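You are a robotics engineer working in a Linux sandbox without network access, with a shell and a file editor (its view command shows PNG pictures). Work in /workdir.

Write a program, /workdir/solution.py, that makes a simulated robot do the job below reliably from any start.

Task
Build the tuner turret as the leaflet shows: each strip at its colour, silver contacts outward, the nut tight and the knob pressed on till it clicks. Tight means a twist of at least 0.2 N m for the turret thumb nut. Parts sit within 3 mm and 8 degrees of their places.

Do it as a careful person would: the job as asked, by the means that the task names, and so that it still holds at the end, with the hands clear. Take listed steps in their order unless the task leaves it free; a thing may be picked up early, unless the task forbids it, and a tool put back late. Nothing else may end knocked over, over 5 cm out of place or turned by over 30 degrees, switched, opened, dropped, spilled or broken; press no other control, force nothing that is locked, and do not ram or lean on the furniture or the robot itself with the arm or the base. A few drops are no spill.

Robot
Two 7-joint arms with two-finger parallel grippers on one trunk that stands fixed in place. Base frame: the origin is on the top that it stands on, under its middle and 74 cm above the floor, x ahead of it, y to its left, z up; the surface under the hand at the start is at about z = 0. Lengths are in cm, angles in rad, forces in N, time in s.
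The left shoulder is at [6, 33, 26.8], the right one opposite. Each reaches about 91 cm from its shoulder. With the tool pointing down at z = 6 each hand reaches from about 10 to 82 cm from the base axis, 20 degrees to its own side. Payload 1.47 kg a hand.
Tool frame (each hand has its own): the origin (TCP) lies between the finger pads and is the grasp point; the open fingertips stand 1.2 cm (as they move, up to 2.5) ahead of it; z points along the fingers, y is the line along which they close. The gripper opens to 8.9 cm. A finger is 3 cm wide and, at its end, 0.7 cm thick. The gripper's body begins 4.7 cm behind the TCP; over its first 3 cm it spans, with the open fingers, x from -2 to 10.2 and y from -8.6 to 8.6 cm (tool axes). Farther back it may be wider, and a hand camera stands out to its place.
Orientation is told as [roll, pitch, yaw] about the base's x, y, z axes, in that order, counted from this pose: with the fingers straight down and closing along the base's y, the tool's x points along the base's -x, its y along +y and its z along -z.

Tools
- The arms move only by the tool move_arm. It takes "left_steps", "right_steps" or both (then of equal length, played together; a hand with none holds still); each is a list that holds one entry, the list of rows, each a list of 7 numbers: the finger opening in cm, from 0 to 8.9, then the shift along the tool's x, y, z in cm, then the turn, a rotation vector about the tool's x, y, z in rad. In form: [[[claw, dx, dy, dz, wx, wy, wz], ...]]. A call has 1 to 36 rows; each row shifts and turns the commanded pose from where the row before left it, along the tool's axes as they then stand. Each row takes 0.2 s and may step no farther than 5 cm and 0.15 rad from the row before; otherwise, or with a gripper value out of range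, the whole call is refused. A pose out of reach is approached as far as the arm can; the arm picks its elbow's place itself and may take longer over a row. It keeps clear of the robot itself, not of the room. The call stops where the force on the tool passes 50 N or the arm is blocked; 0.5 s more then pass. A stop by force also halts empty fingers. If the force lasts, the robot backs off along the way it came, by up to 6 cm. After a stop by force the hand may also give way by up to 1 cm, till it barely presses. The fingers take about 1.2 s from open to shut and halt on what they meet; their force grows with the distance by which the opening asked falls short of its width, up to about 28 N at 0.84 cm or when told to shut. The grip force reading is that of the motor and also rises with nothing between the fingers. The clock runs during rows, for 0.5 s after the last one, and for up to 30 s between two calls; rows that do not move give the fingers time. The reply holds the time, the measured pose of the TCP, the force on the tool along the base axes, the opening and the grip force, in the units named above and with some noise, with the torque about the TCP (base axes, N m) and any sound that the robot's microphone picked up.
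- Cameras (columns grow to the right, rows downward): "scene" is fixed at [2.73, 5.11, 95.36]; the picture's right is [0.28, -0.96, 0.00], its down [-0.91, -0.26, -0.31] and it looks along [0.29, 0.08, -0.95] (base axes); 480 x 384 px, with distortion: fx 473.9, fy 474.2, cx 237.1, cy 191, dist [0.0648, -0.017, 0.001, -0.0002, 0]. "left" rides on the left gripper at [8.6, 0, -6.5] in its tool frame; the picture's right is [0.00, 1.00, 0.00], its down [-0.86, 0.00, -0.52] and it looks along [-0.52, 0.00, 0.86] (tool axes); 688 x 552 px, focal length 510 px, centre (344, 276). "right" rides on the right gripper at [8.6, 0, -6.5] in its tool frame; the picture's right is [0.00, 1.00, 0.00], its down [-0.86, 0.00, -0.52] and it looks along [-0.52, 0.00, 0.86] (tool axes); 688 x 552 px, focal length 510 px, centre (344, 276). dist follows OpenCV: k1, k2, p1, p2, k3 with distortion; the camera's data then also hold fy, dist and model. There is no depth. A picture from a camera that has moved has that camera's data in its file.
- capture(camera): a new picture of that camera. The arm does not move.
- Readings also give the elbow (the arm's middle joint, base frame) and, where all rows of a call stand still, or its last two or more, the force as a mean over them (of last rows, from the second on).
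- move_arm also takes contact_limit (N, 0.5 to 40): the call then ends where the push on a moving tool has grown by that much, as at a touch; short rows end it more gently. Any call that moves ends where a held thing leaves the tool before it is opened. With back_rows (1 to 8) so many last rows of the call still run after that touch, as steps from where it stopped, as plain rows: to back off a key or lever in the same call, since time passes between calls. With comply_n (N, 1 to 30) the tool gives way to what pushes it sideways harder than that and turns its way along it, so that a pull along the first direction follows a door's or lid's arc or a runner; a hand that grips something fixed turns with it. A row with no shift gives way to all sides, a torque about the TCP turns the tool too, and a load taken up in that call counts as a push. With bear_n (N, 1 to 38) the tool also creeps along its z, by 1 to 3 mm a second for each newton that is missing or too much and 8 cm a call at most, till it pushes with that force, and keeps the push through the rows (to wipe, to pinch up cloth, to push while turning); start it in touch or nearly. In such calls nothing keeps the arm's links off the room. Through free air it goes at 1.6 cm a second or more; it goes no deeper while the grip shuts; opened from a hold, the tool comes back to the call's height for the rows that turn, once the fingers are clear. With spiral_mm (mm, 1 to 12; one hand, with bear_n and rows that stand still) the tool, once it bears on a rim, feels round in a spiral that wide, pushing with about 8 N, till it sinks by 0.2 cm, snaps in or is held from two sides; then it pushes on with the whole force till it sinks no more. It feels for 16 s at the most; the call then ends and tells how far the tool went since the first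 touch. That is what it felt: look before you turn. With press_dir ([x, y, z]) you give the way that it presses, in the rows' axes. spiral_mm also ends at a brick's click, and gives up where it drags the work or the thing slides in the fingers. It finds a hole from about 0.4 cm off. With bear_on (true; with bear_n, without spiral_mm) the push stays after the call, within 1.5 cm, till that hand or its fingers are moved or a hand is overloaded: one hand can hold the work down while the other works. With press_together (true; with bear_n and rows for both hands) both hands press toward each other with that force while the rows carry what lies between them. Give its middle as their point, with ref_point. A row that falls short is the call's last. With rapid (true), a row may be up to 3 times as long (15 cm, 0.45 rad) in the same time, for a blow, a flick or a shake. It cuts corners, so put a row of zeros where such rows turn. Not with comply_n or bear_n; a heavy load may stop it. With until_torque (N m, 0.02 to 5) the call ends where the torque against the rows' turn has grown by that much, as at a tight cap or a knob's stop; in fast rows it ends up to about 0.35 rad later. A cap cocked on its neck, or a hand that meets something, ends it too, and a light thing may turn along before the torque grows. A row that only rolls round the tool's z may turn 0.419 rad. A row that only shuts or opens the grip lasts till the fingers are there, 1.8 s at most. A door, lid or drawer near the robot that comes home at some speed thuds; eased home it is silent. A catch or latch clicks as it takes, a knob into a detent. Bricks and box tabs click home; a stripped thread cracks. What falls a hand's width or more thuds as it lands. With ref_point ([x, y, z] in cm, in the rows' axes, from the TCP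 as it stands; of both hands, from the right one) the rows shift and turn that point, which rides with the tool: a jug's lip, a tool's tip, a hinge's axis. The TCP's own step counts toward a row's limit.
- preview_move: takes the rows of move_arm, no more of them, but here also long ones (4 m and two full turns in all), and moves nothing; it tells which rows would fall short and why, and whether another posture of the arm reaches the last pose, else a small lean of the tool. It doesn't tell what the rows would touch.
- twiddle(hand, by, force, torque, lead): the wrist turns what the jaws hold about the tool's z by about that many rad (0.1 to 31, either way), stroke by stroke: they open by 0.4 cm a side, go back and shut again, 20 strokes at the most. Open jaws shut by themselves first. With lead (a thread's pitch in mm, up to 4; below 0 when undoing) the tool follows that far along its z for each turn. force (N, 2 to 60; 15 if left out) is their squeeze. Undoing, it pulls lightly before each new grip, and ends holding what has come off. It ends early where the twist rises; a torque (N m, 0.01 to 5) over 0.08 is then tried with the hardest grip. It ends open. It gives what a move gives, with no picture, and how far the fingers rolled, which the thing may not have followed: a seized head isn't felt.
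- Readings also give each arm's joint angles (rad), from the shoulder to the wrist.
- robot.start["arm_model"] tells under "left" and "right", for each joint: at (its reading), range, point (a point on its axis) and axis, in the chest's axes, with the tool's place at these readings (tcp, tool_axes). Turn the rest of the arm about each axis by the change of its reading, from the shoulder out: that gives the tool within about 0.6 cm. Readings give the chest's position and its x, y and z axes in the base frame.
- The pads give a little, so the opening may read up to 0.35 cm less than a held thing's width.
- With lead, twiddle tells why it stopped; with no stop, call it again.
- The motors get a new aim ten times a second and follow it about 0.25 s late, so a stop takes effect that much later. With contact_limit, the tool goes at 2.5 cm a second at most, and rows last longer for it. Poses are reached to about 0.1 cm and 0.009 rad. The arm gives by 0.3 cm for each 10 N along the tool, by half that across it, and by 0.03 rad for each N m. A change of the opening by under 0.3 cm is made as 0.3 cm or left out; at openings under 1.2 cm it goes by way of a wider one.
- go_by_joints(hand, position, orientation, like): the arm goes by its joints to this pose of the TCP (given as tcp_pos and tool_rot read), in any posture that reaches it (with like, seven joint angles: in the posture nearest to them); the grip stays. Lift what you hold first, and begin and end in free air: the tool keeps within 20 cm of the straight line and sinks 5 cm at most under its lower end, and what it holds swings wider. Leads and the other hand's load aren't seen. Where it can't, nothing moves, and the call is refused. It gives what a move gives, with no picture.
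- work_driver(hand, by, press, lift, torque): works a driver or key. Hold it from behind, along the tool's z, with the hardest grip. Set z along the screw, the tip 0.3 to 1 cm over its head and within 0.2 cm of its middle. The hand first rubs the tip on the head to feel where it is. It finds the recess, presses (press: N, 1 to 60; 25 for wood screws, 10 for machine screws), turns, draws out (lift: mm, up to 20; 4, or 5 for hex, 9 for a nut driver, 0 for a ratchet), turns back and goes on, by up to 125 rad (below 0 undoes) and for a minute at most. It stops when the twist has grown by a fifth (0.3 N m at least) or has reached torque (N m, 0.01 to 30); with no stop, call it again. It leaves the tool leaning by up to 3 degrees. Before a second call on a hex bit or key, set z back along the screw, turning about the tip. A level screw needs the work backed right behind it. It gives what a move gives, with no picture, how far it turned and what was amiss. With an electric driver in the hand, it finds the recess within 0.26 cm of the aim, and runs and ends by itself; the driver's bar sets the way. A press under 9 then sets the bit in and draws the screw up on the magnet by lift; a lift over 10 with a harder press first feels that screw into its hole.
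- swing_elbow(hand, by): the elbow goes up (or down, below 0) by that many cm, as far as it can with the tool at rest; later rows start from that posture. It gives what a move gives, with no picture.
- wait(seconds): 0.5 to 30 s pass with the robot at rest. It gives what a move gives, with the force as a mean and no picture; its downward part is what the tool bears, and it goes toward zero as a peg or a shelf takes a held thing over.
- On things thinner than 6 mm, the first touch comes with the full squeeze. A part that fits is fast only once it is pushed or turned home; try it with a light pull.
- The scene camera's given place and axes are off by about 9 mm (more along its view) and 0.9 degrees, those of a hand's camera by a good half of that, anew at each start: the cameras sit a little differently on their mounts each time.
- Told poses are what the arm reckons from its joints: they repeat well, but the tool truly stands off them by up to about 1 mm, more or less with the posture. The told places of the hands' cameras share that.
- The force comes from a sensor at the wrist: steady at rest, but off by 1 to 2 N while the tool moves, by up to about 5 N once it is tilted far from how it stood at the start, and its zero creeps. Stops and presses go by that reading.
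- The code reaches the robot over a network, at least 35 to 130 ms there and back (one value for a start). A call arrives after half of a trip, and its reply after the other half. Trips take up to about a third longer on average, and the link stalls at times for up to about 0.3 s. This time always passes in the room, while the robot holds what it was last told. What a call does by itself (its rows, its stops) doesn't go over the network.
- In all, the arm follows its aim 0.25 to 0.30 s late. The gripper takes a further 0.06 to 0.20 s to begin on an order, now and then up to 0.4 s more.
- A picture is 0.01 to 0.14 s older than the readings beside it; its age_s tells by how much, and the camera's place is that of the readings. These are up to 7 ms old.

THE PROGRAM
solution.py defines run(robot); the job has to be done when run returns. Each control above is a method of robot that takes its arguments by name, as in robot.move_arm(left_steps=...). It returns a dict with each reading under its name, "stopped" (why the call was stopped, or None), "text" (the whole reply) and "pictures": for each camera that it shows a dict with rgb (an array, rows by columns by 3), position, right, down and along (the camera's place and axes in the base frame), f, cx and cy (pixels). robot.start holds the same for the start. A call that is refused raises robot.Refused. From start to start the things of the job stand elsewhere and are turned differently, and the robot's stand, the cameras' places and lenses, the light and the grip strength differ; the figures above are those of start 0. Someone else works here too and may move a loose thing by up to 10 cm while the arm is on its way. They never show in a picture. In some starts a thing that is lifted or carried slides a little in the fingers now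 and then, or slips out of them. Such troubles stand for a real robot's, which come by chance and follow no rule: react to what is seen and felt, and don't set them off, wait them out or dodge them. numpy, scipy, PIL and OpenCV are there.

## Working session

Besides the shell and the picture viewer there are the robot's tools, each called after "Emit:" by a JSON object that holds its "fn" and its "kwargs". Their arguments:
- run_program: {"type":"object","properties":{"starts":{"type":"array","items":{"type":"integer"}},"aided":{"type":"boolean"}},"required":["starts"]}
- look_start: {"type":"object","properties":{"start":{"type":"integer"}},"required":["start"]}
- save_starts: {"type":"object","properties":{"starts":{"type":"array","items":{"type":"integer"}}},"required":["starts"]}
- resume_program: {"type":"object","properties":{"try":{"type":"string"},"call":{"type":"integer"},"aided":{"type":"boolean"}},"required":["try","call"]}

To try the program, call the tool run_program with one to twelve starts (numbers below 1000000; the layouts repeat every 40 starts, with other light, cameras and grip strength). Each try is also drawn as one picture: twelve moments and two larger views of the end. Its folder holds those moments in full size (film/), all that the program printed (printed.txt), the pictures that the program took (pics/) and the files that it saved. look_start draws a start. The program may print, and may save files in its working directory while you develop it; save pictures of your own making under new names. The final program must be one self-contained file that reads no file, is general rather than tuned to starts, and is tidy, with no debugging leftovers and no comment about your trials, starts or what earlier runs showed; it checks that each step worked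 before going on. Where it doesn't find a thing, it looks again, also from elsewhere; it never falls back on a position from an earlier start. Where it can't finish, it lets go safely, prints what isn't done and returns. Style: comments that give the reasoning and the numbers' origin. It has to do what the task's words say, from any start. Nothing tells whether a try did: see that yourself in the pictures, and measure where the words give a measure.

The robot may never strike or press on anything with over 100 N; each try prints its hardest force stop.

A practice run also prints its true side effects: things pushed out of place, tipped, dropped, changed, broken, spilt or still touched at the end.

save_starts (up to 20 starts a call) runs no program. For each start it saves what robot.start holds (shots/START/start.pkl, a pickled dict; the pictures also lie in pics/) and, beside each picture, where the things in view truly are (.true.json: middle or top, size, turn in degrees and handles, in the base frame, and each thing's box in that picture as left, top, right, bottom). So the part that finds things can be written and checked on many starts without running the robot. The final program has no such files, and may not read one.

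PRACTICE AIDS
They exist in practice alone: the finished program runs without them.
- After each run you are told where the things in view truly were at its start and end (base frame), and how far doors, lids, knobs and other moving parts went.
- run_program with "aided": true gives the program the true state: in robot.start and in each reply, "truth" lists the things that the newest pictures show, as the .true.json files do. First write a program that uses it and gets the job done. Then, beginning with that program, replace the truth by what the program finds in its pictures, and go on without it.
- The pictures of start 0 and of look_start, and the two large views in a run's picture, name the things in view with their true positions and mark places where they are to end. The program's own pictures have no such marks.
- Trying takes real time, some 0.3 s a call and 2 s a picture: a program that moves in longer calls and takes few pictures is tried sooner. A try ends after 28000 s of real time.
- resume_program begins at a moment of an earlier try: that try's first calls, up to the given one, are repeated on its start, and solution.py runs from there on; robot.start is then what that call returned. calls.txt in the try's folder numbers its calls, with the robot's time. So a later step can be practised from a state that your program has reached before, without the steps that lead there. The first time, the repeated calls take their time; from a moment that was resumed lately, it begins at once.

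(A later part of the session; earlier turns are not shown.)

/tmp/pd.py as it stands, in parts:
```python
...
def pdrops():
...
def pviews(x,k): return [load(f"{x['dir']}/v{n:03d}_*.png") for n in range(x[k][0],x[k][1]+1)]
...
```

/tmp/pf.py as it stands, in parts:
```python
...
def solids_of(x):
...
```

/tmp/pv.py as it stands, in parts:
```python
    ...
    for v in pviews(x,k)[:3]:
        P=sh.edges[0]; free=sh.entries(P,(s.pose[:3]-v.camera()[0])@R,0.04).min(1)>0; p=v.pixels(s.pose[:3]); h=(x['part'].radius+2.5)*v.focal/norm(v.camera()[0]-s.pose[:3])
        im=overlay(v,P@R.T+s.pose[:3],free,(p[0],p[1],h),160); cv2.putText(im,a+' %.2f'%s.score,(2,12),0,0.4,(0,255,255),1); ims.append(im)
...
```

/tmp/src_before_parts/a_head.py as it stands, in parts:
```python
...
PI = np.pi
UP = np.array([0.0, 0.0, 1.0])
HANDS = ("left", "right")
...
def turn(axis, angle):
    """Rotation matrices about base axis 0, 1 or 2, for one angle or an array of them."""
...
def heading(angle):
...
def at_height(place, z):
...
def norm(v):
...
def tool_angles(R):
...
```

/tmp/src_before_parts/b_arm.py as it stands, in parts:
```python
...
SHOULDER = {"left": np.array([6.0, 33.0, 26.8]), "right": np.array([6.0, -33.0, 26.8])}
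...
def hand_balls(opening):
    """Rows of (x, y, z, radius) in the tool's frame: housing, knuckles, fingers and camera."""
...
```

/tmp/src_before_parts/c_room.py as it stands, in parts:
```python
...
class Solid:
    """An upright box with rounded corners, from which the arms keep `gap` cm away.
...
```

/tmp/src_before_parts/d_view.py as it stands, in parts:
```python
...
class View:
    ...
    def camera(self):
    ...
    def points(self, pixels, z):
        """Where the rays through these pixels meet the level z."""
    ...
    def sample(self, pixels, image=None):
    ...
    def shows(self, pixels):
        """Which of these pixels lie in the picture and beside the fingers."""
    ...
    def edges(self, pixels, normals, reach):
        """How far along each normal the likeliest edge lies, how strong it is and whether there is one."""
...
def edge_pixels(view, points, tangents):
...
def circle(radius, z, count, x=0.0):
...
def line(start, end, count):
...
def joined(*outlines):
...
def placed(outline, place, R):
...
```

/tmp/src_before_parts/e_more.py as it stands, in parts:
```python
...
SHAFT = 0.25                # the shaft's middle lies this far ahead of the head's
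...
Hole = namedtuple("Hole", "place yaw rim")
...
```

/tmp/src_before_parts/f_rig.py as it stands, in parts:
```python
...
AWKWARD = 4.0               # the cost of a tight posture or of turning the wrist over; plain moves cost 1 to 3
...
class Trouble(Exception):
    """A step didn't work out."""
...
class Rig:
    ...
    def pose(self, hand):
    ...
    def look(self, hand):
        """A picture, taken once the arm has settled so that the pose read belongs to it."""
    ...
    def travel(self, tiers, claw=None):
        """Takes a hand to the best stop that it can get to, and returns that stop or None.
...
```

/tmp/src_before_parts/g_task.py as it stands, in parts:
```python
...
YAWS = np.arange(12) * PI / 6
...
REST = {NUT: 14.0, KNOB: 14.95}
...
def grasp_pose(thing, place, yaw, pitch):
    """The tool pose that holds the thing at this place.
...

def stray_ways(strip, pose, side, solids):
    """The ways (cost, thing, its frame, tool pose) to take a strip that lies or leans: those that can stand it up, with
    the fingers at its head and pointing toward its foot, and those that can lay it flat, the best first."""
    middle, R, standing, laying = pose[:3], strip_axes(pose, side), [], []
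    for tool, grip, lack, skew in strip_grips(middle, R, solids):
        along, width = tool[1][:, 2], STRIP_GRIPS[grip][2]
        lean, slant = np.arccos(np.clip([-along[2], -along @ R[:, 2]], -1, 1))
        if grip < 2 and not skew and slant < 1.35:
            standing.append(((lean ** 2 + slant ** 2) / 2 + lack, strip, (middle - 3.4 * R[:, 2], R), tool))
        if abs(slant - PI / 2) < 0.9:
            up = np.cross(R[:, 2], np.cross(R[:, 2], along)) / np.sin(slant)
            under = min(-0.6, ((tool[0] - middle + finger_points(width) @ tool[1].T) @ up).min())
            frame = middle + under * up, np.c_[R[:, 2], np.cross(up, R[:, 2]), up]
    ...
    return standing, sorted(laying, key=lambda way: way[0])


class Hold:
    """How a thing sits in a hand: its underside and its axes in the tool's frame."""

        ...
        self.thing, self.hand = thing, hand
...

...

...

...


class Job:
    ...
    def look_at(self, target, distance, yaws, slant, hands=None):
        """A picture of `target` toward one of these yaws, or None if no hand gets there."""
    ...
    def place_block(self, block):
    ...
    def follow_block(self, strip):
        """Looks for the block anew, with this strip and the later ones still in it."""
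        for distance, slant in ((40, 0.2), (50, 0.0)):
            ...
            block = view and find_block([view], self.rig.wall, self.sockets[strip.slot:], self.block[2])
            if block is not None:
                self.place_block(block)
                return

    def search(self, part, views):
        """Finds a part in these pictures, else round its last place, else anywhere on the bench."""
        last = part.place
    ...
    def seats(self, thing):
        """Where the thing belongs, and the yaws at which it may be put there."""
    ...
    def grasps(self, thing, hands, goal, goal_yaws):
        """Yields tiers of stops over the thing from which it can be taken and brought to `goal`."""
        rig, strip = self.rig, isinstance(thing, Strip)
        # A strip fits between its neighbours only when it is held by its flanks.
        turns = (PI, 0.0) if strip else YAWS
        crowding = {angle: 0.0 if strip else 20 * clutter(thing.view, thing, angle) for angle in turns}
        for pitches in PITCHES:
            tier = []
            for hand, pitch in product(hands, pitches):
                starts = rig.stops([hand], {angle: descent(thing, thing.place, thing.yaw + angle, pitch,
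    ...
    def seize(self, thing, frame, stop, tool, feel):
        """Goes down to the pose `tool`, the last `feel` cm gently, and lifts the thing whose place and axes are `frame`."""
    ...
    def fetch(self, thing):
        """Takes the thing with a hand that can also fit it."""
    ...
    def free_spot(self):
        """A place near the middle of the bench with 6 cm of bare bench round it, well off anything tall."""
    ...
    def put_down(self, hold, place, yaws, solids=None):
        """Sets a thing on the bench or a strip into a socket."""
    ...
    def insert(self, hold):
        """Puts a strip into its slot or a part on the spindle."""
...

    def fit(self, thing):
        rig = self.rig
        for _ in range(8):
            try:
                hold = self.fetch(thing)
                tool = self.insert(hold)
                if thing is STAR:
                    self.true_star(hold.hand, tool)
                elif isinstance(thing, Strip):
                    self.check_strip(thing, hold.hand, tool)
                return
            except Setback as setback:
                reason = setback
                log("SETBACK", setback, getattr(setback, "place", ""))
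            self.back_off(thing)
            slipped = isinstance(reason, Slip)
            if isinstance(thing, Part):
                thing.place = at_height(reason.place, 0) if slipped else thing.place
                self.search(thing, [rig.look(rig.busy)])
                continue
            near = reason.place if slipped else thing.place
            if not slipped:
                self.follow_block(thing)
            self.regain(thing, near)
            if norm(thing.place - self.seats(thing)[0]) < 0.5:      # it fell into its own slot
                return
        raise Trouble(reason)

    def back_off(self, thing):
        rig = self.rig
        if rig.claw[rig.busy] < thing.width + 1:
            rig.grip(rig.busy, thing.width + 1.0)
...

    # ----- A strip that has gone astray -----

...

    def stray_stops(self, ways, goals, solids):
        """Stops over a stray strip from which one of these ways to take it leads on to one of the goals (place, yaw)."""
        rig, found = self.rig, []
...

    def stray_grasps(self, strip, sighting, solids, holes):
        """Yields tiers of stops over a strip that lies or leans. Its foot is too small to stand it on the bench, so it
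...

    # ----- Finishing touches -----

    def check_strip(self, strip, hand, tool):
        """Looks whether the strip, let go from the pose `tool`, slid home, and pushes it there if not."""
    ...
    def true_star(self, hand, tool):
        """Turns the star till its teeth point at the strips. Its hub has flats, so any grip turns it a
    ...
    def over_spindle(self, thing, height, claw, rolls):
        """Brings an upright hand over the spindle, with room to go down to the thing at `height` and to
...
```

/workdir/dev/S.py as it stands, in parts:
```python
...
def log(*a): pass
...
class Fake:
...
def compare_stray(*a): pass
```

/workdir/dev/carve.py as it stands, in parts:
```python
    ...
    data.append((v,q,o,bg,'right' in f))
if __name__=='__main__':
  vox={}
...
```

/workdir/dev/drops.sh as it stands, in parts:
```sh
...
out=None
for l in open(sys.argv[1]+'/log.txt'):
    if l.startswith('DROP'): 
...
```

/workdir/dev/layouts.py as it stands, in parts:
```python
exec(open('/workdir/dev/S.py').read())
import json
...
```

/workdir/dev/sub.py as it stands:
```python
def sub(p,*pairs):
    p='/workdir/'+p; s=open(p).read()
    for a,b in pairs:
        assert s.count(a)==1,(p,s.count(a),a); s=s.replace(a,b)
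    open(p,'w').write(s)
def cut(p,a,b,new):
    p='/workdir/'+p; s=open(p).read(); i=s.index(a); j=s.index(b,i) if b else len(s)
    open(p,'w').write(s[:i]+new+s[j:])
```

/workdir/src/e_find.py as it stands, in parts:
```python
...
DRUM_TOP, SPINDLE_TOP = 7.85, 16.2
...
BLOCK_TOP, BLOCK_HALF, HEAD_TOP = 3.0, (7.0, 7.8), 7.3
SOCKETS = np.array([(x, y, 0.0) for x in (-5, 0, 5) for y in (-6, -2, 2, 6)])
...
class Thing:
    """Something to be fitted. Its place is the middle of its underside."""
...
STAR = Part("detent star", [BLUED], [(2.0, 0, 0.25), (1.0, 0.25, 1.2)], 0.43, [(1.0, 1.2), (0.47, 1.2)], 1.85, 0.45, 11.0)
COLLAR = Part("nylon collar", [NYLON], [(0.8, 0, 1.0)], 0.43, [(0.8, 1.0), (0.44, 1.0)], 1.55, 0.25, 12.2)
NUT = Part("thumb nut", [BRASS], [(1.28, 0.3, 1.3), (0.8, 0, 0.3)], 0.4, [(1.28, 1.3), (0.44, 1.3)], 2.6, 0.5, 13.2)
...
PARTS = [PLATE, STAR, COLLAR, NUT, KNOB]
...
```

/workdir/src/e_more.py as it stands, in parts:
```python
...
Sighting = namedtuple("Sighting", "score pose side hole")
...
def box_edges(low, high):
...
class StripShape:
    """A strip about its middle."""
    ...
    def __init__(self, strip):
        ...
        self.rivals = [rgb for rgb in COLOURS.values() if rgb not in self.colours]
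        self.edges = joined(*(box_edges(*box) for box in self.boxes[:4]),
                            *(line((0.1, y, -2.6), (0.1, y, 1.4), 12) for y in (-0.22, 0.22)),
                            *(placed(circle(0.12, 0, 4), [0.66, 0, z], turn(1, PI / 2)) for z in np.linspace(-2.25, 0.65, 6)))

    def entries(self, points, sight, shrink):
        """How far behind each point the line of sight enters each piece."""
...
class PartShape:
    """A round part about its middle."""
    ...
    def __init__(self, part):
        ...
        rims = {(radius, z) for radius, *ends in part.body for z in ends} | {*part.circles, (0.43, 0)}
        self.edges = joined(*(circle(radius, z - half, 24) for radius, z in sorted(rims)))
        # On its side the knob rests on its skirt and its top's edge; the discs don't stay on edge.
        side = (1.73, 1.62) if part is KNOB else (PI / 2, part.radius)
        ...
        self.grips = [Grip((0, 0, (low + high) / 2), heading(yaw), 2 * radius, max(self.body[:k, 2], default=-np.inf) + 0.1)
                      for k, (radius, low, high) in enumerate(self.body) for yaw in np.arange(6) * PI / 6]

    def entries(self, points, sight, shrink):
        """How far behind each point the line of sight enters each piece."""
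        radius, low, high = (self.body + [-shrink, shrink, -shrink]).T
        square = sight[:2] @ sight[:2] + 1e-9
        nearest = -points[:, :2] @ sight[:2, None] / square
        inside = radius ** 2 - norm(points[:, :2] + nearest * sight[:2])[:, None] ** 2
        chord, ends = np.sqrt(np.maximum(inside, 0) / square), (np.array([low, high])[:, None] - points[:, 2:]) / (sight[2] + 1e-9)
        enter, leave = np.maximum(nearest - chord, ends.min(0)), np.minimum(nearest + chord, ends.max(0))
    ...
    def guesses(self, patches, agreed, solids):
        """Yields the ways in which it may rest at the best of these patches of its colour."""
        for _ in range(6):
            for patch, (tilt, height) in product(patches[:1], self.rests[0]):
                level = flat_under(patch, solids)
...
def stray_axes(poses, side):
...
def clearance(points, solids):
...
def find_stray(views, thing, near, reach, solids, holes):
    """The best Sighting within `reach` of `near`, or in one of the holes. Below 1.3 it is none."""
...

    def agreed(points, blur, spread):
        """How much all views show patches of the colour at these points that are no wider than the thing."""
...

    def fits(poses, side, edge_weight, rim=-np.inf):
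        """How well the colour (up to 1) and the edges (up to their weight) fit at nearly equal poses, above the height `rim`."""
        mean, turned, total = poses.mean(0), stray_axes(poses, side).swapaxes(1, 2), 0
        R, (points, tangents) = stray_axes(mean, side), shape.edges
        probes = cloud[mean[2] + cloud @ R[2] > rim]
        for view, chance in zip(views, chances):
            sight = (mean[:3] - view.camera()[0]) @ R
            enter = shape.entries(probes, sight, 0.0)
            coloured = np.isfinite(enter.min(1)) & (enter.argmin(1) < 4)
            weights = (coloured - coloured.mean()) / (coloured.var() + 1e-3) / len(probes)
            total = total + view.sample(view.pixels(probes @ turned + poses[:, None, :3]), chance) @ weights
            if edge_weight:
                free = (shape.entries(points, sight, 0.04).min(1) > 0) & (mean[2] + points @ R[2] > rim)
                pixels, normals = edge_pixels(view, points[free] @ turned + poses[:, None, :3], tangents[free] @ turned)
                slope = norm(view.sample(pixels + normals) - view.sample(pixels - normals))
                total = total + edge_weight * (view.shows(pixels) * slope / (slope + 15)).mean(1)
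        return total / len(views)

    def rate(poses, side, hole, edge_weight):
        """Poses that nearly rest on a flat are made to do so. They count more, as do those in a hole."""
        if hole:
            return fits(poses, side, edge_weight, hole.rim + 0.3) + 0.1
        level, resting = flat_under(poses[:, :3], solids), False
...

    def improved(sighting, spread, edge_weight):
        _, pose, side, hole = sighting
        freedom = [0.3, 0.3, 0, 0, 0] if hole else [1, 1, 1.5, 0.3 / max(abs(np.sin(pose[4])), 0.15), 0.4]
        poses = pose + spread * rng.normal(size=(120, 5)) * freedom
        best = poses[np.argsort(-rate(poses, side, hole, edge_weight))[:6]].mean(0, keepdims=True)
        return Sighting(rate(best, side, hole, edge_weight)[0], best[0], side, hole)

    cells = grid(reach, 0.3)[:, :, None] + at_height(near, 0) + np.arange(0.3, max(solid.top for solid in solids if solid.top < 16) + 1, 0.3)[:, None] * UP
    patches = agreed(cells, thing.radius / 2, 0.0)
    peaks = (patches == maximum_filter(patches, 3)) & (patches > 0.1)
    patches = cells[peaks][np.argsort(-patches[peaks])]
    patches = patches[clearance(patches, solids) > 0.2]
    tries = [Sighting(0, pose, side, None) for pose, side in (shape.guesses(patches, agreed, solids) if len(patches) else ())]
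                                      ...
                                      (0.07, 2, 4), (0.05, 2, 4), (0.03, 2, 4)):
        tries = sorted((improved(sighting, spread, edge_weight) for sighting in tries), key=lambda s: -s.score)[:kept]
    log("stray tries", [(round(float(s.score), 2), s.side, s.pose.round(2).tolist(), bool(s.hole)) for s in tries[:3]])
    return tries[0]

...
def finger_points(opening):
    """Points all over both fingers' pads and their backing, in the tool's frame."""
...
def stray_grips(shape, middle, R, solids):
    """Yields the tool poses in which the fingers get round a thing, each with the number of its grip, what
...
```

```bash
cd /workdir && python - <<'E'
exec(open('dev/sub.py').read())
cut('src/g_task.py','def stray_ways(','class Hold:','''def strip_ways(strip, pose, side, solids):
    """The ways (cost, thing, its frame, tool pose) to take a strip that lies or leans: those that can stand it up, with
    the fingers at its head and pointing toward its foot, and those that can lay it flat, the best first."""
    middle, R, standing, laying = pose[:3], stray_axes(pose, side), [], []
    for tool, grip, lack, skew in stray_grips(StripShape, middle, R, solids):
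        along, width = tool[1][:, 2], StripShape.grips[grip].width
        lean, slant = np.arccos(np.clip([-along[2], -along @ R[:, 2]], -1, 1))
        if grip < 2 and not skew and slant < 1.35:
            standing.append(((lean ** 2 + slant ** 2) / 2 + lack, strip, (middle - 3.4 * R[:, 2], R), tool))
        if abs(slant - PI / 2) < 0.9:
            up = np.cross(R[:, 2], np.cross(R[:, 2], along)) / np.sin(slant)
            under = min(-0.6, ((tool[0] - middle + finger_points(width) @ tool[1].T) @ up).min())
            frame = middle + under * up, np.c_[R[:, 2], np.cross(up, R[:, 2]), up]
            laying.append((lean ** 2 + lack + 2 * skew + 0.1 * grip - under / 2, Thing(strip.name, 1.2, 3.4, width, 0, 0), frame, tool))
    return standing, sorted(laying, key=lambda way: way[0])


def part_ways(part, pose, solids):
    """The ways to take a part and set it down more upright, the best first. The hand leans one way to take it and the
    other to let it go, which turns it by up to 115 degrees. From within 75 degrees a disc topples upright; nut and
    knob may need a second turn."""
    shape, middle, R, ways = PartShape(part), pose[:3], stray_axes(pose, 0), []
    for (place, axes), grip, lack, _ in stray_grips(shape, middle, R, solids):
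        width = shape.grips[grip].width
        balls = hand_balls(width + 1.0)[:, :]
        balls = balls[balls[:, 2] < -3]
        if (place[2] + balls[:, :3] @ axes[2] - balls[:, 3]).min() < 1.1:
            continue
        # For each lean of the hand at the end: which way is up, the part's tilt, and how far it has to fall.
        leans = np.arange(-1.0, 1.41, 0.05)
        ups = np.c_[np.sin(leans), 0 * leans, -np.cos(leans)] @ axes.T
        tilts = np.arccos(np.clip(abs(ups @ R[:, 2]) if part is COLLAR else ups @ R[:, 2], -1, 1))
        lowest = ((shape.edges[0] @ R.T) @ ups.T).min(0)
        under = np.min([lowest, ((place - middle + finger_points(width) @ axes.T) @ ups.T).min(0) - 0.1,
                        ((place - middle + balls[:, :3] @ axes.T) @ ups.T - balls[:, 3:]).min(0) - 1.5], 0)
        costs = 1.5 * tilts + 3 * np.maximum(tilts - 1.2, 0) + 0.3 * (lowest - under) + 0.1 * leans ** 2
        k = np.where(lowest - under < 2.5, costs, np.inf).argmin()
        frame = middle + under[k] * ups[k], np.c_[np.cross(axes[:, 1], ups[k]), axes[:, 1], ups[k]]
        cost = costs[k] + lack + 0.3 * np.arccos(-axes[2, 2]) ** 2
        ways.append((cost, Thing(part.name, -2 * under[k], part.radius, width, 0, 0), frame, (place, axes)))
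    return sorted(ways, key=lambda way: way[0])


''')
cut('src/g_task.py','    def fit(self, thing):','    def back_off','''    def fit(self, thing):
        rig = self.rig
        for _ in range(8):
            try:
                hold = self.fetch(thing)
                tool = self.insert(hold)
                if thing is STAR:
                    self.true_star(hold.hand, tool)
                elif isinstance(thing, Strip):
                    self.check_strip(thing, hold.hand, tool)
                return
            except Setback as setback:
                reason = setback
                log("SETBACK", setback, getattr(setback, "place", ""))
            self.back_off(thing)
            if isinstance(reason, Slip):
                self.regain(thing, reason.place)
            elif isinstance(thing, Part):
                self.search(thing, [rig.look(rig.busy)])
            else:
                near = thing.place
                self.follow_block(thing)
                self.regain(thing, near)
            if norm(thing.place - self.seats(thing)[0]) < 1.2:      # it fell just where it belongs
                if thing is STAR:
                    hand, yaw, _, centre = self.over_spindle(STAR, STAR.seat, STAR.width + 1.0, (0.0,))
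                    self.true_star(hand, grasp_pose(STAR, at_height(centre, STAR.seat), yaw, 0.0))
                return
        raise Trouble(reason)

''')
cut('src/g_task.py','    # ----- A strip that has gone astray','    def stray_stops','''    # ----- A thing that has gone astray -----

    def nooks(self, thing):
        """In detail, the solids that it may lie on or lean against, and the holes that it may have slid into."""
        block, R = self.block, turn(2, self.block[2])
        solids = list(dict(self.rig.solids, block=Solid(block, BLOCK_TOP, half=BLOCK_HALF, yaw=block[2]),
                           drum=Solid(self.drum, DRUM_TOP, radius=4.4), mast=Solid((0, 0), 7, radius=5)).values())
        solids += [Solid(SHOULDER[hand], top, radius) for hand in HANDS for top, radius in ((11, 5.2), (1.2, 7))]
        for part in PARTS:
            if part in self.done:
                solids += [Solid(self.drum, part.seat + high, radius) for radius, _, high in part.body]
            elif part is not thing:
                solids.append(Solid(part.place, part.height, part.radius))
        holes = []
        for strip, socket in zip(self.strips, self.sockets):
            seat, (yaw,) = self.seats(strip)
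            if strip in self.done:
                solids.append(Solid(seat, seat[2] + strip.height, half=(0.6, 0.6), yaw=yaw))
            else:
                holes.append(Hole(seat, yaw, DRUM_TOP))
            if strip in self.done or strip is thing:
                place = at_height(block, HEAD_TOP - strip.height) + R @ SOCKETS[socket]
                holes += [Hole(place, block[2], BLOCK_TOP), Hole(place + 2 * SHAFT * R[:, 0], block[2] + PI, BLOCK_TOP)]
            else:
                solids.append(Solid(strip.place, HEAD_TOP, half=(0.6, 0.6), yaw=strip.yaw))
        return solids, holes if isinstance(thing, Strip) else [Hole(at_height(self.drum, REST.get(thing, thing.seat)), 0.0, 0.0)]

    def seek(self, thing, near, solids, holes):
        """Looks for it from three sides, then closer at what seems to be it; if in vain, farther afield."""
        around = [near + 22 * heading(yaw) for yaw in YAWS[::2]]
        for target in [near] + [place for place in around if place[0] > -8 and place[1] < self.rig.wall - 3] + [near]:
            target, slant = at_height(target, 2), 0.4
            for distance, reach, yaws in ((40, 18, YAWS), (30, 3, YAWS + PI / 3)):
                views = list(filter(None, (self.look_at(target, distance, yaws[k:k + 3], slant) for k in (0, 4, 8))))
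                if not views:
                    break
                log("SEEK", thing.name, reach, target.round(2).tolist(), len(views))
                sighting = find_stray(views, thing, target, reach, solids, holes)
                target, slant = sighting.pose[:3], 0.4 + 0.3 * abs(np.cos(sighting.pose[4]))    # a steep one from lower down
            else:
                if sighting.score > 1.3:
                    return sighting
        raise Trouble(f"the {thing.name} wasn't found")

''')
cut('src/g_task.py','    def stray_grasps','    # ----- Finishing touches','''    def strip_grasps(self, strip, sighting, solids, holes):
        """Yields tiers of stops over a strip that lies or leans. Its foot is too small to stand it on the bench, so it
        goes into a free socket. If no hand can do that, it is first laid out in the open so that one can."""
        sockets = [(hole.place, hole.yaw) for hole in holes if hole.rim == BLOCK_TOP]
        standing, laying = strip_ways(strip, sighting.pose, sighting.side, solids)
        yield self.stray_stops(standing, sockets, solids)
        spot = self.free_spot()
        handy = (yaw for yaw in sighting.pose[3] + 5 * YAWS[1:] if any(stop.cost < AWKWARD for stop in self.stray_stops(
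            strip_ways(strip, np.r_[spot + 0.6 * UP, yaw, PI / 2], sighting.side, solids)[0], sockets, solids)))
        goals = [(spot, yaw) for yaw in islice(handy, 4)]
        log("handy", spot, [round(np.degrees(yaw)) % 360 for _, yaw in goals])
        for k in range(0, len(laying) if goals else 0, 10):
            yield self.stray_stops(laying[k:k + 10], goals, solids)

    def part_grasps(self, part, sighting, solids):
        """Yields tiers of stops over a part that has to be turned up or brought out into the open."""
        ways, spot = part_ways(part, sighting.pose, solids), self.free_spot()
        for k in range(0, len(ways), 6):
            yield self.stray_stops(ways[k:k + 6], [(spot, yaw) for yaw in YAWS], solids)

    def regain(self, thing, near):
        """Finds the thing and sees to it that it can be fetched as at first: a strip in a socket, a part upright
        in the open. One that has fallen into its own place stays there."""
        rig, (solids, holes), strip = self.rig, self.nooks(thing), isinstance(thing, Strip)
        homes = [hole.place for hole in holes if hole.rim == BLOCK_TOP or norm(hole.place - self.seats(thing)[0]) < 1]
        for _ in range(10):
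            sighting = self.seek(thing, near, solids, holes)
            near, R = sighting.pose[:3], stray_axes(sighting.pose, sighting.side)
            compare_stray(thing, sighting)
            foot = near - thing.height / 2 * UP
            in_the_open = not strip and foot[2] < 0.2 and min(solid.distance(foot) for solid in solids) > thing.radius + 0.5
            if (abs(R[2, 2]) if thing is COLLAR else R[2, 2]) > 0.99 and (in_the_open or norm(foot - homes).min() < 0.6):
                thing.place, thing.yaw = foot, np.arctan2(R[1, 0], R[0, 0]) * strip
                thing.view = rig.look(rig.busy)
                return
            stop = rig.travel(self.strip_grasps(thing, sighting, solids, holes) if strip else self.part_grasps(thing, sighting, solids), 1.7)
            if stop is None:
                raise Trouble(f"the fingers can't get at the {thing.name}")
            load, frame, tool, place, yaw = stop.choice
            log("stray", stop.hand, "stand" if load is thing else "lay", load.width, round(stop.cost, 1), tool[0], tool_angles(tool[1]), place, round(yaw, 2))
            try:
                self.put_down(self.seize(load, frame, stop, tool, 8.0), place, [yaw], solids)
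                if load is thing:
                    return
                near = place
            except Setback as setback:
                log("SETBACK stray", setback, getattr(setback, "place", ""))
                near = setback.place if isinstance(setback, Slip) else near
                self.back_off(load)
        raise Trouble(f"the {thing.name} can't be stood up")

''')
sub('src/g_task.py',('Stops over a stray strip from','Stops over a stray thing from'))
E
cat > /tmp/h.py <<'E'
"""offline replay of the stray finder on logged searches: python h.py K runs..."""
exec(open('/workdir/dev/S.py').read())
import re,time
def truth_of(thing,T):
    key=thing.name.replace(' strip',' channel')
    for n,t in T.items():
        if n.startswith(key) or (key.split()[-1] in n and 'channel' not in key): return t
def cases(dirs):
    for d in dirs:
        J=pickle.load(open(d+'/job.pkl','rb')); pics=[]; name=None; n=0; parts={}
        for l in open(d+'/log.txt'):
            if l.startswith('picture'): pics.append(l.split()[1])
            m=re.match(r'search (.*?) \(.*array\(\[(.*?)\]',l)
            if m and m[1] not in parts: parts[m[1]]=np.array([float(v) for v in m[2].split(',')])
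            if l.startswith('=====') and not l.startswith('===== drop'): name=l[6:].strip(); n=0
            if l.startswith('strip [') or l.startswith('stray tries'):
                yield dict(d=d,J=J,name=name,pics=pics[-3:],far=n%2==0,n=n,parts=dict(parts),old=float(l.split('[(')[1].split(',')[0])); n+=1
def setup(c):
    J=c['J']; job=Job(Fake(0)); rig=job.rig; job.drum=J['drum']; job.sockets=J['sockets']; rig.wall=J['wall']; job.place_block(J['block'])
    rig.solids.pop('leaflet'); rig.solids.update(spindle=Solid(job.drum,SPINDLE_TOP,radius=0.3,gap=0.0),base=Solid(job.drum,1.4,half=(6.8,6.8),yaw=job.drum[2]))
    for p in PARTS: p.place=c['parts'].get(p.name,np.array([0,-70.,0]))
    al=job.strips+PARTS; thing=[t for t in al if t.name==c['name']][0]; job.done=al[:al.index(thing)]
    vs=[load(f"{c['d']}/{p}.png") for p in c['pics']]
    A=np.zeros((3,3)); b=np.zeros(3)
    for v in vs:
        e,ax=v.camera(); P=np.eye(3)-np.outer(ax[:,2],ax[:,2]); A+=P; b+=P@e
    t=[truth_of(thing,v.truth) for v in vs]; t=[x for x in t if x]
    return job,thing,vs,np.linalg.solve(A,b),t[-1] if t else None
def cid(c): return f"{c['d'][-11:].replace('_start',':').split('/')[-1]}:{c['name'].replace(' strip','').split()[-1]}:{c['n']}"
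def check(c):
    job,thing,vs,near,t=setup(c); s=find_stray(vs,thing,near,18 if c['far'] else 3,*job.nooks(thing))
    e=norm(s.pose[:3]-t['centre']) if t else np.nan; tilt=np.degrees(np.arccos(np.cos(s.pose[4]))); dt=abs(tilt-t['tilt']) if t else 0
    if thing is COLLAR and t: dt=min(dt,abs(180-tilt-t['tilt']))
    bad=e>(1.5 if c['far'] else 0.35) or (dt>12 and not c['far'])
    c.update(s=s,vs=vs,thing=thing)
    return f"{cid(c):18} {'far' if c['far'] else 'close'} old {c['old']:.2f} new {s.score:.2f} e {e:.2f} tilt {tilt:.0f} true {t and t['tilt']} z {t and t['centre'][2]} {'BAD' if bad else 'ok'}"
if __name__=='__main__':
    for c in list(cases(sys.argv[2:]))[int(sys.argv[1])::1 if sys.argv[1]=='-0' else 2]: print(check(c),flush=True)
E
cat > /tmp/h.sh <<'E'
export OMP_NUM_THREADS=1 OPENBLAS_NUM_THREADS=1
cd /workdir; o=$1; shift
python /tmp/h.py 0 "$@" > /tmp/$o.0 2>&1 & python /tmp/h.py 1 "$@" > /tmp/$o.1 2>&1; wait; sort /tmp/$o.0 /tmp/$o.1 > /tmp/$o
echo "n $(wc -l < /tmp/$o) bad $(grep -c BAD /tmp/$o)"; grep -v " ok$" /tmp/$o | head -30; echo low; grep "close.* ok" /tmp/$o | sort -k6 -n | head -5
E
time bash /tmp/h.sh s0 runs/035*
```

```text
Still running in the background as job /tmp/bash_jobs.1000/7009e5a2b28b (pid 12198).
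```

```bash
cat /tmp/bash_jobs.1000/7009e5a2b28b/stdout /tmp/bash_jobs.1000/7009e5a2b28b/stderr; nproc
```

```text
n 152 bad 4
035:42:orange:1    close old 1.73 new 1.70 e 0.43 tilt 14 true 13 z 5.3 BAD
035:46:orange:1    close old 1.84 new 1.85 e 0.39 tilt 86 true 86 z 3.4 BAD
035:53:grey:1      close old 1.55 new 1.12 e 1.96 tilt 134 true 0 z 3.9 BAD
035:53:teal:1      close old 1.70 new 1.35 e 0.98 tilt 26 true 0 z 3.9 BAD
low
035:53:brown:1     close old 1.32 new 1.33 e 0.19 tilt 109 true 109 z 3.1 ok
035:52:white:1     close old 1.51 new 1.34 e 0.18 tilt 0 true 0 z 3.9 ok
035:53:brown:3     close old 1.52 new 1.52 e 0.21 tilt 90 true 90 z 0.6 ok
035:52:grey:1      close old 1.55 new 1.55 e 0.26 tilt 20 true 19 z 5.5 ok
035:42:white:1     close old 1.57 new 1.57 e 0.16 tilt 0 true 0 z 3.9 ok

real	11m4.988s
user	17m27.242s
sys	2m9.715s
2
```

```bash
cd /workdir && grep -n "block score\|SETBACK\|^STRAY\|^=====" runs/035_start53/log.txt | cut -c1-170 | head -40; grep "53:\|52:white" /tmp/s0
```

```text
1:===== survey
28:===== cal
89:block score 0.7525523376464843
90:===== block
107:block score 0.6848737335205078
108:block score 0.6500848388671875
110:===== red strip
147:===== orange strip
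180:===== yellow strip
199:===== dropyellow
201:SETBACK the yellow strip slipped out of the fingers [25.87 35.9  18.04]
234:STRAY yellow strip score 2.37 side 0 hole False [30.3  36.46  0.6   0.3   1.57] err [-0.   -0.04  0.  ] tilt 90 90
285:STRAY yellow strip score 2.31 side 0 hole False [30.02  5.    0.6   0.01  1.57] err [-0.08 -0.1   0.  ] tilt 90 90
297:SETBACK stray the yellow strip slipped out of the fingers [26.64  4.98 19.09]
334:STRAY yellow strip score 2.29 side 0 hole False [27.71  5.14  0.6   0.    1.57] err [ 0.01 -0.06  0.  ] tilt 90 90
395:===== green strip
426:===== blue strip
460:===== purple strip
477:===== droppurple
479:SETBACK the purple strip slipped out of the fingers [27.31 51.25  6.26]
515:STRAY purple strip score 1.79 side 1 hole False [27.67 52.03  5.61  1.41  0.33] err [ 0.17 -0.07  0.01] tilt 19 20
552:SETBACK stray the purple strip slipped out of the fingers [16.89 50.18  0.5 ]
594:STRAY purple strip score 1.59 side 0 hole False [17.4  49.84  6.4   0.14  0.  ] err [-0.1  -0.06  0.  ] tilt 0 0
626:===== grey strip
636:SETBACK the grey strip isn't where it was 
644:block score 0.6840295791625977
677:STRAY grey strip score 1.55 side 0 hole True [17.58 47.26  3.9   3.15  0.  ] err [ 0.08 -0.04  0.  ] tilt 0 0
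715:===== white strip
748:===== brown strip
764:===== dropbrown
766:SETBACK the brown strip slipped out of the fingers [27.72 39.2  13.82]
804:STRAY brown strip score 1.32 side 1 hole False [24.82 35.85  2.91 -1.48  1.91] err [-0.08 -0.05 -0.19] tilt 109 109
858:STRAY brown strip score 1.52 side 1 hole False [30.05  5.    0.6   0.    1.57] err [-0.05 -0.2   0.  ] tilt 90 90
937:===== black strip
973:===== pink strip
1006:===== teal strip
1022:===== dropteal
1024:SETBACK the teal strip slipped out of the fingers [17.5  43.25  7.69]
1066:STRAY teal strip score 1.7 side 0 hole True [17.58 43.22  3.9   3.15  0.  ] err [ 0.08 -0.08  0.  ] tilt 0 0
035:52:white:0     far old 1.62 new 1.64 e 0.16 tilt 0 true 0 z 3.9 ok
035:52:white:1     close old 1.51 new 1.34 e 0.18 tilt 0 true 0 z 3.9 ok
035:53:brown:0     far old 1.40 new 1.40 e 0.22 tilt 101 true 109 z 3.1 ok
035:53:brown:1     close old 1.32 new 1.33 e 0.19 tilt 109 true 109 z 3.1 ok
035:53:brown:2     far old 1.49 new 1.50 e 0.36 tilt 90 true 90 z 0.6 ok
035:53:brown:3     close old 1.52 new 1.52 e 0.21 tilt 90 true 90 z 0.6 ok
035:53:grey:0      far old 1.61 new 1.35 e 0.58 tilt 0 true 0 z 3.9 ok
035:53:grey:1      close old 1.55 new 1.12 e 1.96 tilt 134 true 0 z 3.9 BAD
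035:53:purple:0    far old 1.87 new 1.87 e 0.17 tilt 19 true 20 z 5.6 ok
035:53:purple:1    close old 1.79 new 1.78 e 0.18 tilt 19 true 20 z 5.6 ok
035:53:purple:2    far old 1.78 new 1.78 e 0.03 tilt 0 true 0 z 6.4 ok
035:53:purple:3    close old 1.59 new 1.60 e 0.10 tilt 0 true 0 z 6.4 ok
035:53:teal:0      far old 1.78 new 1.33 e 1.46 tilt 31 true 0 z 3.9 ok
035:53:teal:1      close old 1.70 new 1.35 e 0.98 tilt 26 true 0 z 3.9 BAD
035:53:yellow:0    far old 2.19 new 2.19 e 0.02 tilt 90 true 90 z 0.6 ok
035:53:yellow:1    close old 2.37 new 2.38 e 0.04 tilt 90 true 90 z 0.6 ok
035:53:yellow:2    far old 2.24 new 2.25 e 0.18 tilt 90 true 90 z 0.6 ok
035:53:yellow:3    close old 2.31 new 2.32 e 0.13 tilt 90 true 90 z 0.6 ok
035:53:yellow:4    far old 2.25 new 2.25 e 0.11 tilt 90 true 90 z 0.6 ok
035:53:yellow:5    close old 2.29 new 2.29 e 0.05 tilt 90 true 90 z 0.6 ok
```

```bash
cd /workdir && python - <<'E'
exec(open('dev/sub.py').read())
sub('src/g_task.py',('''        rig, (solids, holes), strip = self.rig, self.nooks(thing), isinstance(thing, Strip)
        homes = [hole.place for hole in holes if hole.rim == BLOCK_TOP or norm(hole.place - self.seats(thing)[0]) < 1]
        for _ in range(10):
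''','''        rig, strip = self.rig, isinstance(thing, Strip)
        for _ in range(10):
            if strip:
                self.follow_block(thing)
            solids, holes = self.nooks(thing)
            homes = [hole.place for hole in holes if hole.rim == BLOCK_TOP or norm(hole.place - self.seats(thing)[0]) < 1]
'''),('''            if isinstance(reason, Slip):
                self.regain(thing, reason.place)
            elif isinstance(thing, Part):
                self.search(thing, [rig.look(rig.busy)])
            else:
                near = thing.place
                self.follow_block(thing)
                self.regain(thing, near)
''','''            if isinstance(reason, Slip):
                self.regain(thing, reason.place)
            elif isinstance(thing, Strip):
                self.regain(thing, thing.place)
            else:
                self.search(thing, [rig.look(rig.busy)])
'''),('''        """Looks for the block anew, with this strip and the later ones still in it."""''','''        """Looks whether the block, with the strips after this one still in it, has been moved."""'''),
('''            if block is not None:
                self.place_block(block)
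                return
''','''            if block is not None:
                log("block moved by", block - self.block)
                if norm((block - self.block) * [1, 1, 8]) > 0.35:       # else the first, closer looks are the better ones
                    self.place_block(block)
                return
'''))
cut('src/e_more.py','    def fits(poses','    def rate(','''    def fits(poses, side, edge_weight, rim=-np.inf):
        """How well the colour (up to 1) and the edges (up to their weight) above the height `rim` fit in each view, at nearly equal poses."""
        mean, turned, scores = poses.mean(0), stray_axes(poses, side).swapaxes(1, 2), []
        R, (points, tangents) = stray_axes(mean, side), shape.edges
        probes = cloud[mean[2] + cloud @ R[2] > rim]
        for view, chance in zip(views, chances):
            sight = mean[:3] - view.camera()[0]
            if rim < 0 and (clearance(mean[:3] - np.linspace(0.05, 0.35, 12)[:, None] * sight, screens) < -0.2).any():
                scores.append(np.full(len(poses), 0.35 * (1 + edge_weight)))    # out of sight, which speaks neither for nor against
                continue
            enter = shape.entries(probes, sight @ R, 0.0)
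            coloured = np.isfinite(enter.min(1)) & (enter.argmin(1) < 4)
            weights = (coloured - coloured.mean()) / (coloured.var() + 1e-3) / len(probes)
            scores.append(view.sample(view.pixels(probes @ turned + poses[:, None, :3]), chance) @ weights)
            if edge_weight:
                free = (shape.entries(points, sight @ R, 0.04).min(1) > 0) & (mean[2] + points @ R[2] > rim)
                pixels, normals = edge_pixels(view, points[free] @ turned + poses[:, None, :3], tangents[free] @ turned)
                slope = norm(view.sample(pixels + normals) - view.sample(pixels - normals))
                scores[-1] += edge_weight * (view.shows(pixels) * slope / (slope + 15)).mean(1)
        return np.array(scores)

''')
cut('src/e_more.py','    def improved(','    cells = ','''    def improved(sighting, spread, edge_weight):
        _, pose, side, hole = sighting
        freedom = [0.3, 0.3, 0, 0, 0] if hole else [1, 1, 1.5, 0.3 / max(abs(np.sin(pose[4])), 0.15), 0.4]
        poses = pose + spread * rng.normal(size=(120, 5)) * freedom
        best = poses[np.argsort(-rate(poses, side, hole, edge_weight).mean(0))[:6]].mean(0, keepdims=True)
        return Sighting(rate(best, side, hole, edge_weight).mean(), best[0], side, hole)

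    def distinct(sightings):
        marks = [np.r_[s.pose[:3], stray_axes(s.pose, s.side)[:, 2], s.side, bool(s.hole)] for s in sightings]
        return [s for k, s in enumerate(sightings) if all(norm(marks[k] - mark) > 0.25 for mark in marks[:k])]

''')
sub('src/e_more.py',('''        tries = sorted((improved(sighting, spread, edge_weight) for sighting in tries), key=lambda s: -s.score)[:kept]
''','''        tries = distinct(sorted((improved(sighting, spread, edge_weight) for sighting in tries), key=lambda s: -s.score))[:kept]
'''),('''    def agreed(points, blur, spread):''','''    screens = [solid for solid in solids if solid.radius > 4 and solid.distance(near) < reach + 12]

    def agreed(points, blur, spread):'''))
E
sed -i 's/    return s$/    s+=[Solid(at_height(b,0)+turn(2,b[2])@k,HEAD_TOP,half=(.6,.6),yaw=b[2]) for k in SOCKETS]\n    return s/' /tmp/pf.py
cat > /tmp/pf.sh <<'E'
export OMP_NUM_THREADS=1 OPENBLAS_NUM_THREADS=1
python /tmp/pf.py 0 "$@" > /tmp/o0 2>&1 & python /tmp/pf.py 1 "$@" > /tmp/o1 2>&1; wait; cat /tmp/o0 /tmp/o1 | sed 's/^\([0-9]*\)\([a-z]*\)/\2\1/' | sort > /tmp/o
grep "BAD\|None\|rror" /tmp/o; echo "lowest good close:"; grep -v "BAD\|None" /tmp/o | awk '{print $(NF-2),$(NF-3),$1}' | grep -o "[12]\.[0-9][0-9] .*" | sort -n | head -6 | tr '\n' ';'
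E
time bash /tmp/pf.sh
```

```text
collar1  z0.7 t90    | 1.58 e27.48 t 90 BAD | 2.07 e0.11 t 90    
collar10 z8.7 t90    | 1.63 e19.23 t 90 BAD | 1.42 e1.51 t 92 BAD
collar11 z0.7 t90    | 1.49 e10.32 t 90 BAD | 1.78 e0.11 t 90    
collar3  z0.5 t0     | 1.46 e20.74 t 90 BAD | 2.09 e0.04 t  0    
knob10   None        | 1.99 enan t  0     | 2.03 enan t  0    
knob11   None        | 1.62 enan t 99     | 1.44 enan t180    
knob12   None        | 1.30 enan t107     | 1.00 enan t118    
knob3    None        | 1.36 enan t 99     | 1.07 enan t 97    
knob4    z1.0 t180   | 1.37 e23.84 t 99 BAD | 2.11 e0.01 t180    
knob5    None        | 2.13 enan t180     | 1.06 enan t 91    
knob6    None        | 1.36 enan t100     | 1.27 enan t 99    
knob8    None        | 1.44 enan t  0     | 1.79 enan t  0    
knob9    None        | 2.18 enan t180     | 2.23 enan t180    
nut10    z1.3 t90    | 1.41 e33.69 t 90 BAD | 1.86 e0.18 t 90    
nut11    z0.7 t180   | 2.14 e0.07 t  0     | 2.15 e0.08 t  0 BAD
nut3     z1.3 t90    | 1.19 e32.59 t 90 BAD | 1.83 e0.07 t 90    
nut4     z0.9 t21    | 1.99 e0.30 t  0     | 1.83 e0.31 t  0 BAD
nut7     z0.7 t180   | 1.32 e29.21 t  0 BAD | 2.13 e0.10 t180    
nut8     z-72.7 t90  | 1.35 e125.57 t 90 BAD
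nut9     None        | 2.14 enan t  0     | 0.10 enan t  0    
plate10  z8.7 t0     | 1.25 e4.26 t  0 BAD | 1.22 e3.96 t  0 BAD
plate4   z0.7 t180   | 1.45 e3.34 t 90 BAD | 2.58 e0.03 t180    
star10   z1.5 t28    | 1.41 e0.99 t180     | 1.49 e0.96 t180 BAD
star7    z8.6 t0     | 1.58 e0.14 t  3     | 1.23 e6.20 t 90 BAD
lowest good close:
1.35 | star4;1.55 | star8;1.56 | star9;1.64 | star5;1.68 star3;1.73 knob7;
real	3m23.024s
user	6m4.685s
sys	0m30.897s
```

```bash
cd /workdir && python - <<'E'
exec(open('dev/sub.py').read())
sub('src/e_more.py',('''        self.edges = joined(*(box_edges(*box) for box in self.boxes[:4]),
                            *(line((0.1, y, -2.6), (0.1, y, 1.4), 12) for y in (-0.22, 0.22)),
                            *(placed(circle(0.12, 0, 4), [0.66, 0, z], turn(1, PI / 2)) for z in np.linspace(-2.25, 0.65, 6)))
''','''        self.lines = joined(*(box_edges(*box) for box in self.boxes[:4]),
                            *(line((0.1, y, -2.6), (0.1, y, 1.4), 12) for y in (-0.22, 0.22)),
                            *(placed(circle(0.12, 0, 4), [0.66, 0, z], turn(1, PI / 2)) for z in np.linspace(-2.25, 0.65, 6)))

    def edges(self, sight):
        return self.lines
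'''),('''        self.edges = joined(*(circle(radius, z - half, 24) for radius, z in sorted(rims)))
''','''        self.rims = joined(*(circle(radius, z - half, 24) for radius, z in sorted(rims)))
'''),('''                      for k, (radius, low, high) in enumerate(self.body) for yaw in np.arange(6) * PI / 6]
''','''                      for k, (radius, low, high) in enumerate(self.body) for yaw in np.arange(6) * PI / 6]

    def edges(self, sight):
        """Its rims, and the flanks that stand out against the ground along this line of sight."""
        aside = np.cross(UP, sight) / (norm(sight[:2]) + 1e-9)
        return joined(self.rims, *(line(side * radius * aside + low * UP, side * radius * aside + high * UP,
                                        int(10 * (high - low) * norm(sight[:2]) / norm(sight) / radius))
                                   for radius, low, high in self.body for side in (1, -1)))
'''),('''        R, (points, tangents) = stray_axes(mean, side), shape.edges
''','''        R = stray_axes(mean, side)
'''),('''            if edge_weight:
''','''            if edge_weight:
                points, tangents = shape.edges(sight @ R)
'''),('for _ in range(6):\n            for patch','for _ in range(12):\n            for patch'),
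('''    return tries[0]''','''    global DBG; DBG = fits(tries[0].pose[None], tries[0].side, 0)[:, 0], tries
    return tries[0]'''))
sub('src/g_task.py',('shape.edges[0]','shape.rims[0]'))
E
sed -i "s/ {s.score:.2f} e/ {s.score:.2f} r{DBG[0].mean():.2f} e/" /tmp/pf.py; sed -i 's/sh.edges\[0\]/sh.rims[0]/' /tmp/pv.py
time bash /tmp/pf.sh >/dev/null; cat /tmp/o | cut -c1-100
```

```text
collar1  z0.7 t90    | 1.40 r0.24 e27.62 t 90 BAD | 2.08 r0.51 e0.11 t 90    
collar10 z8.7 t90    | 1.48 r0.37 e7.78 t180 BAD | 1.41 r0.21 e1.51 t 89 BAD
collar11 z0.7 t90    | 1.80 r0.34 e0.12 t 90     | 1.81 r0.39 e0.11 t 90    
collar12 z0.5 t180   | 2.24 r0.47 e0.10 t  0     | 2.14 r0.43 e0.03 t  0    
collar2  z0.5 t0     | 2.09 r0.34 e0.05 t  0     | 2.13 r0.39 e0.06 t  0    
collar3  z0.5 t0     | 1.41 r0.39 e20.82 t180 BAD | 2.11 r0.42 e0.05 t  0    
collar4  z0.5 t0     | 2.07 r0.43 e0.16 t  0     | 2.11 r0.40 e0.03 t  0    
collar5  z0.7 t90    | 1.99 r0.53 e0.16 t 90     | 1.88 r0.47 e0.11 t 90    
collar6  z0.5 t180   | 2.07 r0.40 e0.08 t  0     | 2.12 r0.40 e0.06 t  0    
collar7  z0.7 t90    | 1.80 r0.38 e0.22 t 90     | 1.91 r0.41 e0.14 t 90    
collar8  z0.7 t90    | 1.98 r0.42 e0.13 t 90     | 2.07 r0.45 e0.13 t 90    
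collar9  z0.5 t180   | 2.21 r0.50 e0.16 t  0     | 2.04 r0.38 e0.06 t  0    
knob1    z1.6 t99    | 1.65 r0.56 e0.11 t 99     | 1.83 r0.70 e0.12 t 99    
knob10   None        | 1.92 r0.49 enan t  0     | 2.00 r0.56 enan t  0    
knob11   None        | 1.62 r0.54 enan t 99     | 1.44 r0.60 enan t180    
knob12   None        | 1.27 r0.17 enan t105     | 0.97 r0.18 enan t117    
knob2    z1.0 t0     | 1.97 r0.54 e0.21 t  0     | 2.15 r0.76 e0.16 t  0    
knob3    None        | 1.36 r0.24 enan t 99     | 1.03 r0.18 enan t 97    
knob4    z1.0 t180   | 1.54 r0.53 e0.13 t180     | 2.10 r0.78 e0.01 t180    
knob5    None        | 2.13 r0.76 enan t180     | 1.04 r0.22 enan t 94    
knob6    None        | 1.42 r0.30 enan t 99     | 1.27 r0.21 enan t 99    
knob7    z1.6 t99    | 2.03 r0.65 e0.10 t 99     | 1.74 r0.58 e0.09 t 99    
knob8    None        | 1.44 r0.40 enan t  0     | 1.78 r0.55 enan t  0    
knob9    None        | 2.17 r0.75 enan t180     | 2.25 r0.77 enan t180    
nut1     z1.3 t90    | 1.91 r0.61 e0.06 t 90     | 2.15 r0.72 e0.05 t 90    
nut10    z1.3 t90    | 1.37 r0.35 e33.68 t 90 BAD | 1.90 r0.71 e0.13 t 90    
nut11    z0.7 t180   | 2.14 r0.47 e0.07 t  0     | 2.15 r0.69 e0.06 t  0 BAD
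nut12    z1.3 t90    | 1.82 r0.52 e0.17 t 90     | 1.94 r0.63 e0.04 t 90    
nut3     z1.3 t90    | 1.22 r0.19 e32.47 t  0 BAD | 1.83 r0.53 e0.08 t 90    
nut4     z0.9 t21    | 1.99 r0.57 e0.30 t  0     | 1.85 r0.56 e0.31 t  0 BAD
nut5     z0.7 t0     | 2.23 r0.49 e0.06 t  0     | 2.48 r0.74 e0.06 t  0    
nut6     z0.7 t180   | 1.93 r0.43 e0.11 t  0     | 2.17 r0.70 e0.07 t  0 BAD
nut7     z0.7 t180   | 1.34 r0.34 e29.21 t  0 BAD | 2.16 r0.53 e0.10 t180    
nut8     z-72.7 t90  | 1.33 r0.33 e125.56 t 90 BAD
nut9     None        | 2.14 r0.49 enan t  0     | 0.10 r-0.00 enan t  0    
plate1   z0.7 t0     | 1.77 r0.55 e0.09 t  0     | 2.02 r0.59 e0.10 t  0    
plate10  z8.7 t0     | 1.24 r0.21 e4.26 t  0 BAD | 1.21 r0.22 e3.99 t  0 BAD
plate11  z0.7 t180   | 2.26 r0.67 e0.12 t180     | 2.02 r0.56 e0.07 t180    
plate12  z0.7 t180   | 1.94 r0.46 e0.10 t180     | 2.19 r0.59 e0.06 t180    
plate2   z0.7 t0     | 1.98 r0.60 e0.18 t  0     | 2.34 r0.74 e0.13 t  0    
plate3   z0.7 t180   | 2.27 r0.65 e0.07 t180     | 2.16 r0.55 e0.03 t180    
plate4   z0.7 t180   | 1.39 r0.60 e3.34 t 90 BAD | 2.58 r0.78 e0.03 t180    
plate5   z0.7 t0     | 2.01 r0.58 e0.12 t  0     | 2.11 r0.61 e0.08 t  0    
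plate6   z0.7 t180   | 2.03 r0.58 e0.12 t180     | 2.17 r0.63 e0.12 t180    
plate7   z0.8 t174   | 2.06 r0.56 e0.16 t180     | 1.74 r0.39 e0.14 t180    
plate8   z0.7 t0     | 2.11 r0.68 e0.03 t  0     | 2.26 r0.69 e0.05 t  0    
plate9   z0.7 t180   | 1.74 r0.55 e0.26 t180     | 1.92 r0.58 e0.10 t180    
star1    z0.8 t169   | 2.00 r0.75 e0.25 t180     | 1.78 r0.69 e0.27 t180    
star10   z1.5 t28    | 1.42 r0.32 e0.99 t180     | 1.49 r0.50 e0.96 t180 BAD
star11   z0.6 t0     | 1.64 r0.60 e0.13 t  0     | 1.73 r0.51 e0.07 t  0    
star12   z0.6 t0     | 1.85 r0.75 e0.08 t  0     | 1.99 r0.67 e0.13 t  0    
star2    z0.6 t180   | 2.11 r0.65 e0.10 t180     | 1.94 r0.80 e0.10 t180    
star3    z0.6 t0     | 1.85 r0.75 e0.04 t  0     | 1.72 r0.77 e0.05 t  0    
star4    z0.6 t180   | 1.66 r0.48 e0.13 t180     | 1.35 r0.52 e0.07 t180    
star5    z0.6 t180   | 2.08 r0.79 e0.14 t180     | 1.64 r0.77 e0.12 t180    
star6    z0.6 t0     | 2.09 r0.82 e0.05 t  0     | 1.99 r0.83 e0.09 t  0    
star7    z8.6 t0     | 1.46 r0.50 e0.14 t  5     | 1.22 r0.39 e6.21 t 90 BAD
star8    z0.6 t180   | 1.92 r0.79 e0.07 t180     | 1.55 r0.61 e0.02 t180    
star9    z0.8 t169   | 1.55 r0.45 e0.29 t180     | 1.56 r0.57 e0.24 t180    
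real	3m48.035s
user	6m50.590s
sys	0m33.708s
```

```bash
cd /workdir && cat > /tmp/a.py <<'E'
exec(open('/tmp/pf.py').read().split("if __name__")[0])
D={x['id']:x for x in pdrops()}
S=[]
for i in ('11nut','6nut','7nut','5nut','4nut'):
    x=D[i]; S.append((i,pviews(x,'close'),x['truth']['centre'],solids_of(x)))
init=PartShape.__init__
for name,rims in (('all',[(1.28,.3),(1.28,1.3),(.8,0),(.8,.3),(.44,1.3),(.43,0)]),('nojunction',[(1.28,.3),(1.28,1.3),(.8,0),(.44,1.3),(.43,0)]),('nohub',[(1.28,.3),(1.28,1.3),(.44,1.3),(.43,0)]),('hub.77',[(1.28,.3),(1.28,1.3),(.77,0),(.42,1.3),(.42,0)]),('hub.85',[(1.28,.3),(1.28,1.3),(.85,0),(.47,1.3),(.47,0)])):
    def new(self,part):
        init(self,part); self.rims=joined(*(circle(r,z-.65,24) for r,z in rims))
    PartShape.__init__=new; o=name.ljust(11)
    for i,vs,c,so in S:
        find_stray(vs,NUT,np.array(c),3,so,[]); T=DBG[1]
        o+=f" {i} "+'/'.join('%.2f'%max([s.score for s in T if abs(s.pose[4]-t)<.3],default=0) for t in (0,PI))
    print(o)
E
python /tmp/a.py
```

```text
all         11nut 2.15/2.15 6nut 2.16/2.18 7nut 2.11/2.15 5nut 2.48/1.79 4nut 1.79/1.42
nojunction  11nut 2.15/2.17 6nut 2.16/2.19 7nut 2.11/2.15 5nut 2.48/1.91 4nut 1.79/1.49
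nohub       11nut 2.15/2.28 6nut 2.18/2.29 7nut 2.11/2.27 5nut 2.48/2.21 4nut 1.79/1.71
hub.77      11nut 2.15/2.16 6nut 2.16/2.19 7nut 2.10/2.16 5nut 2.48/1.91 4nut 1.83/1.50
hub.85      11nut 2.14/2.13 6nut 2.16/2.15 7nut 2.12/2.15 5nut 2.47/1.91 4nut 1.78/1.49
```

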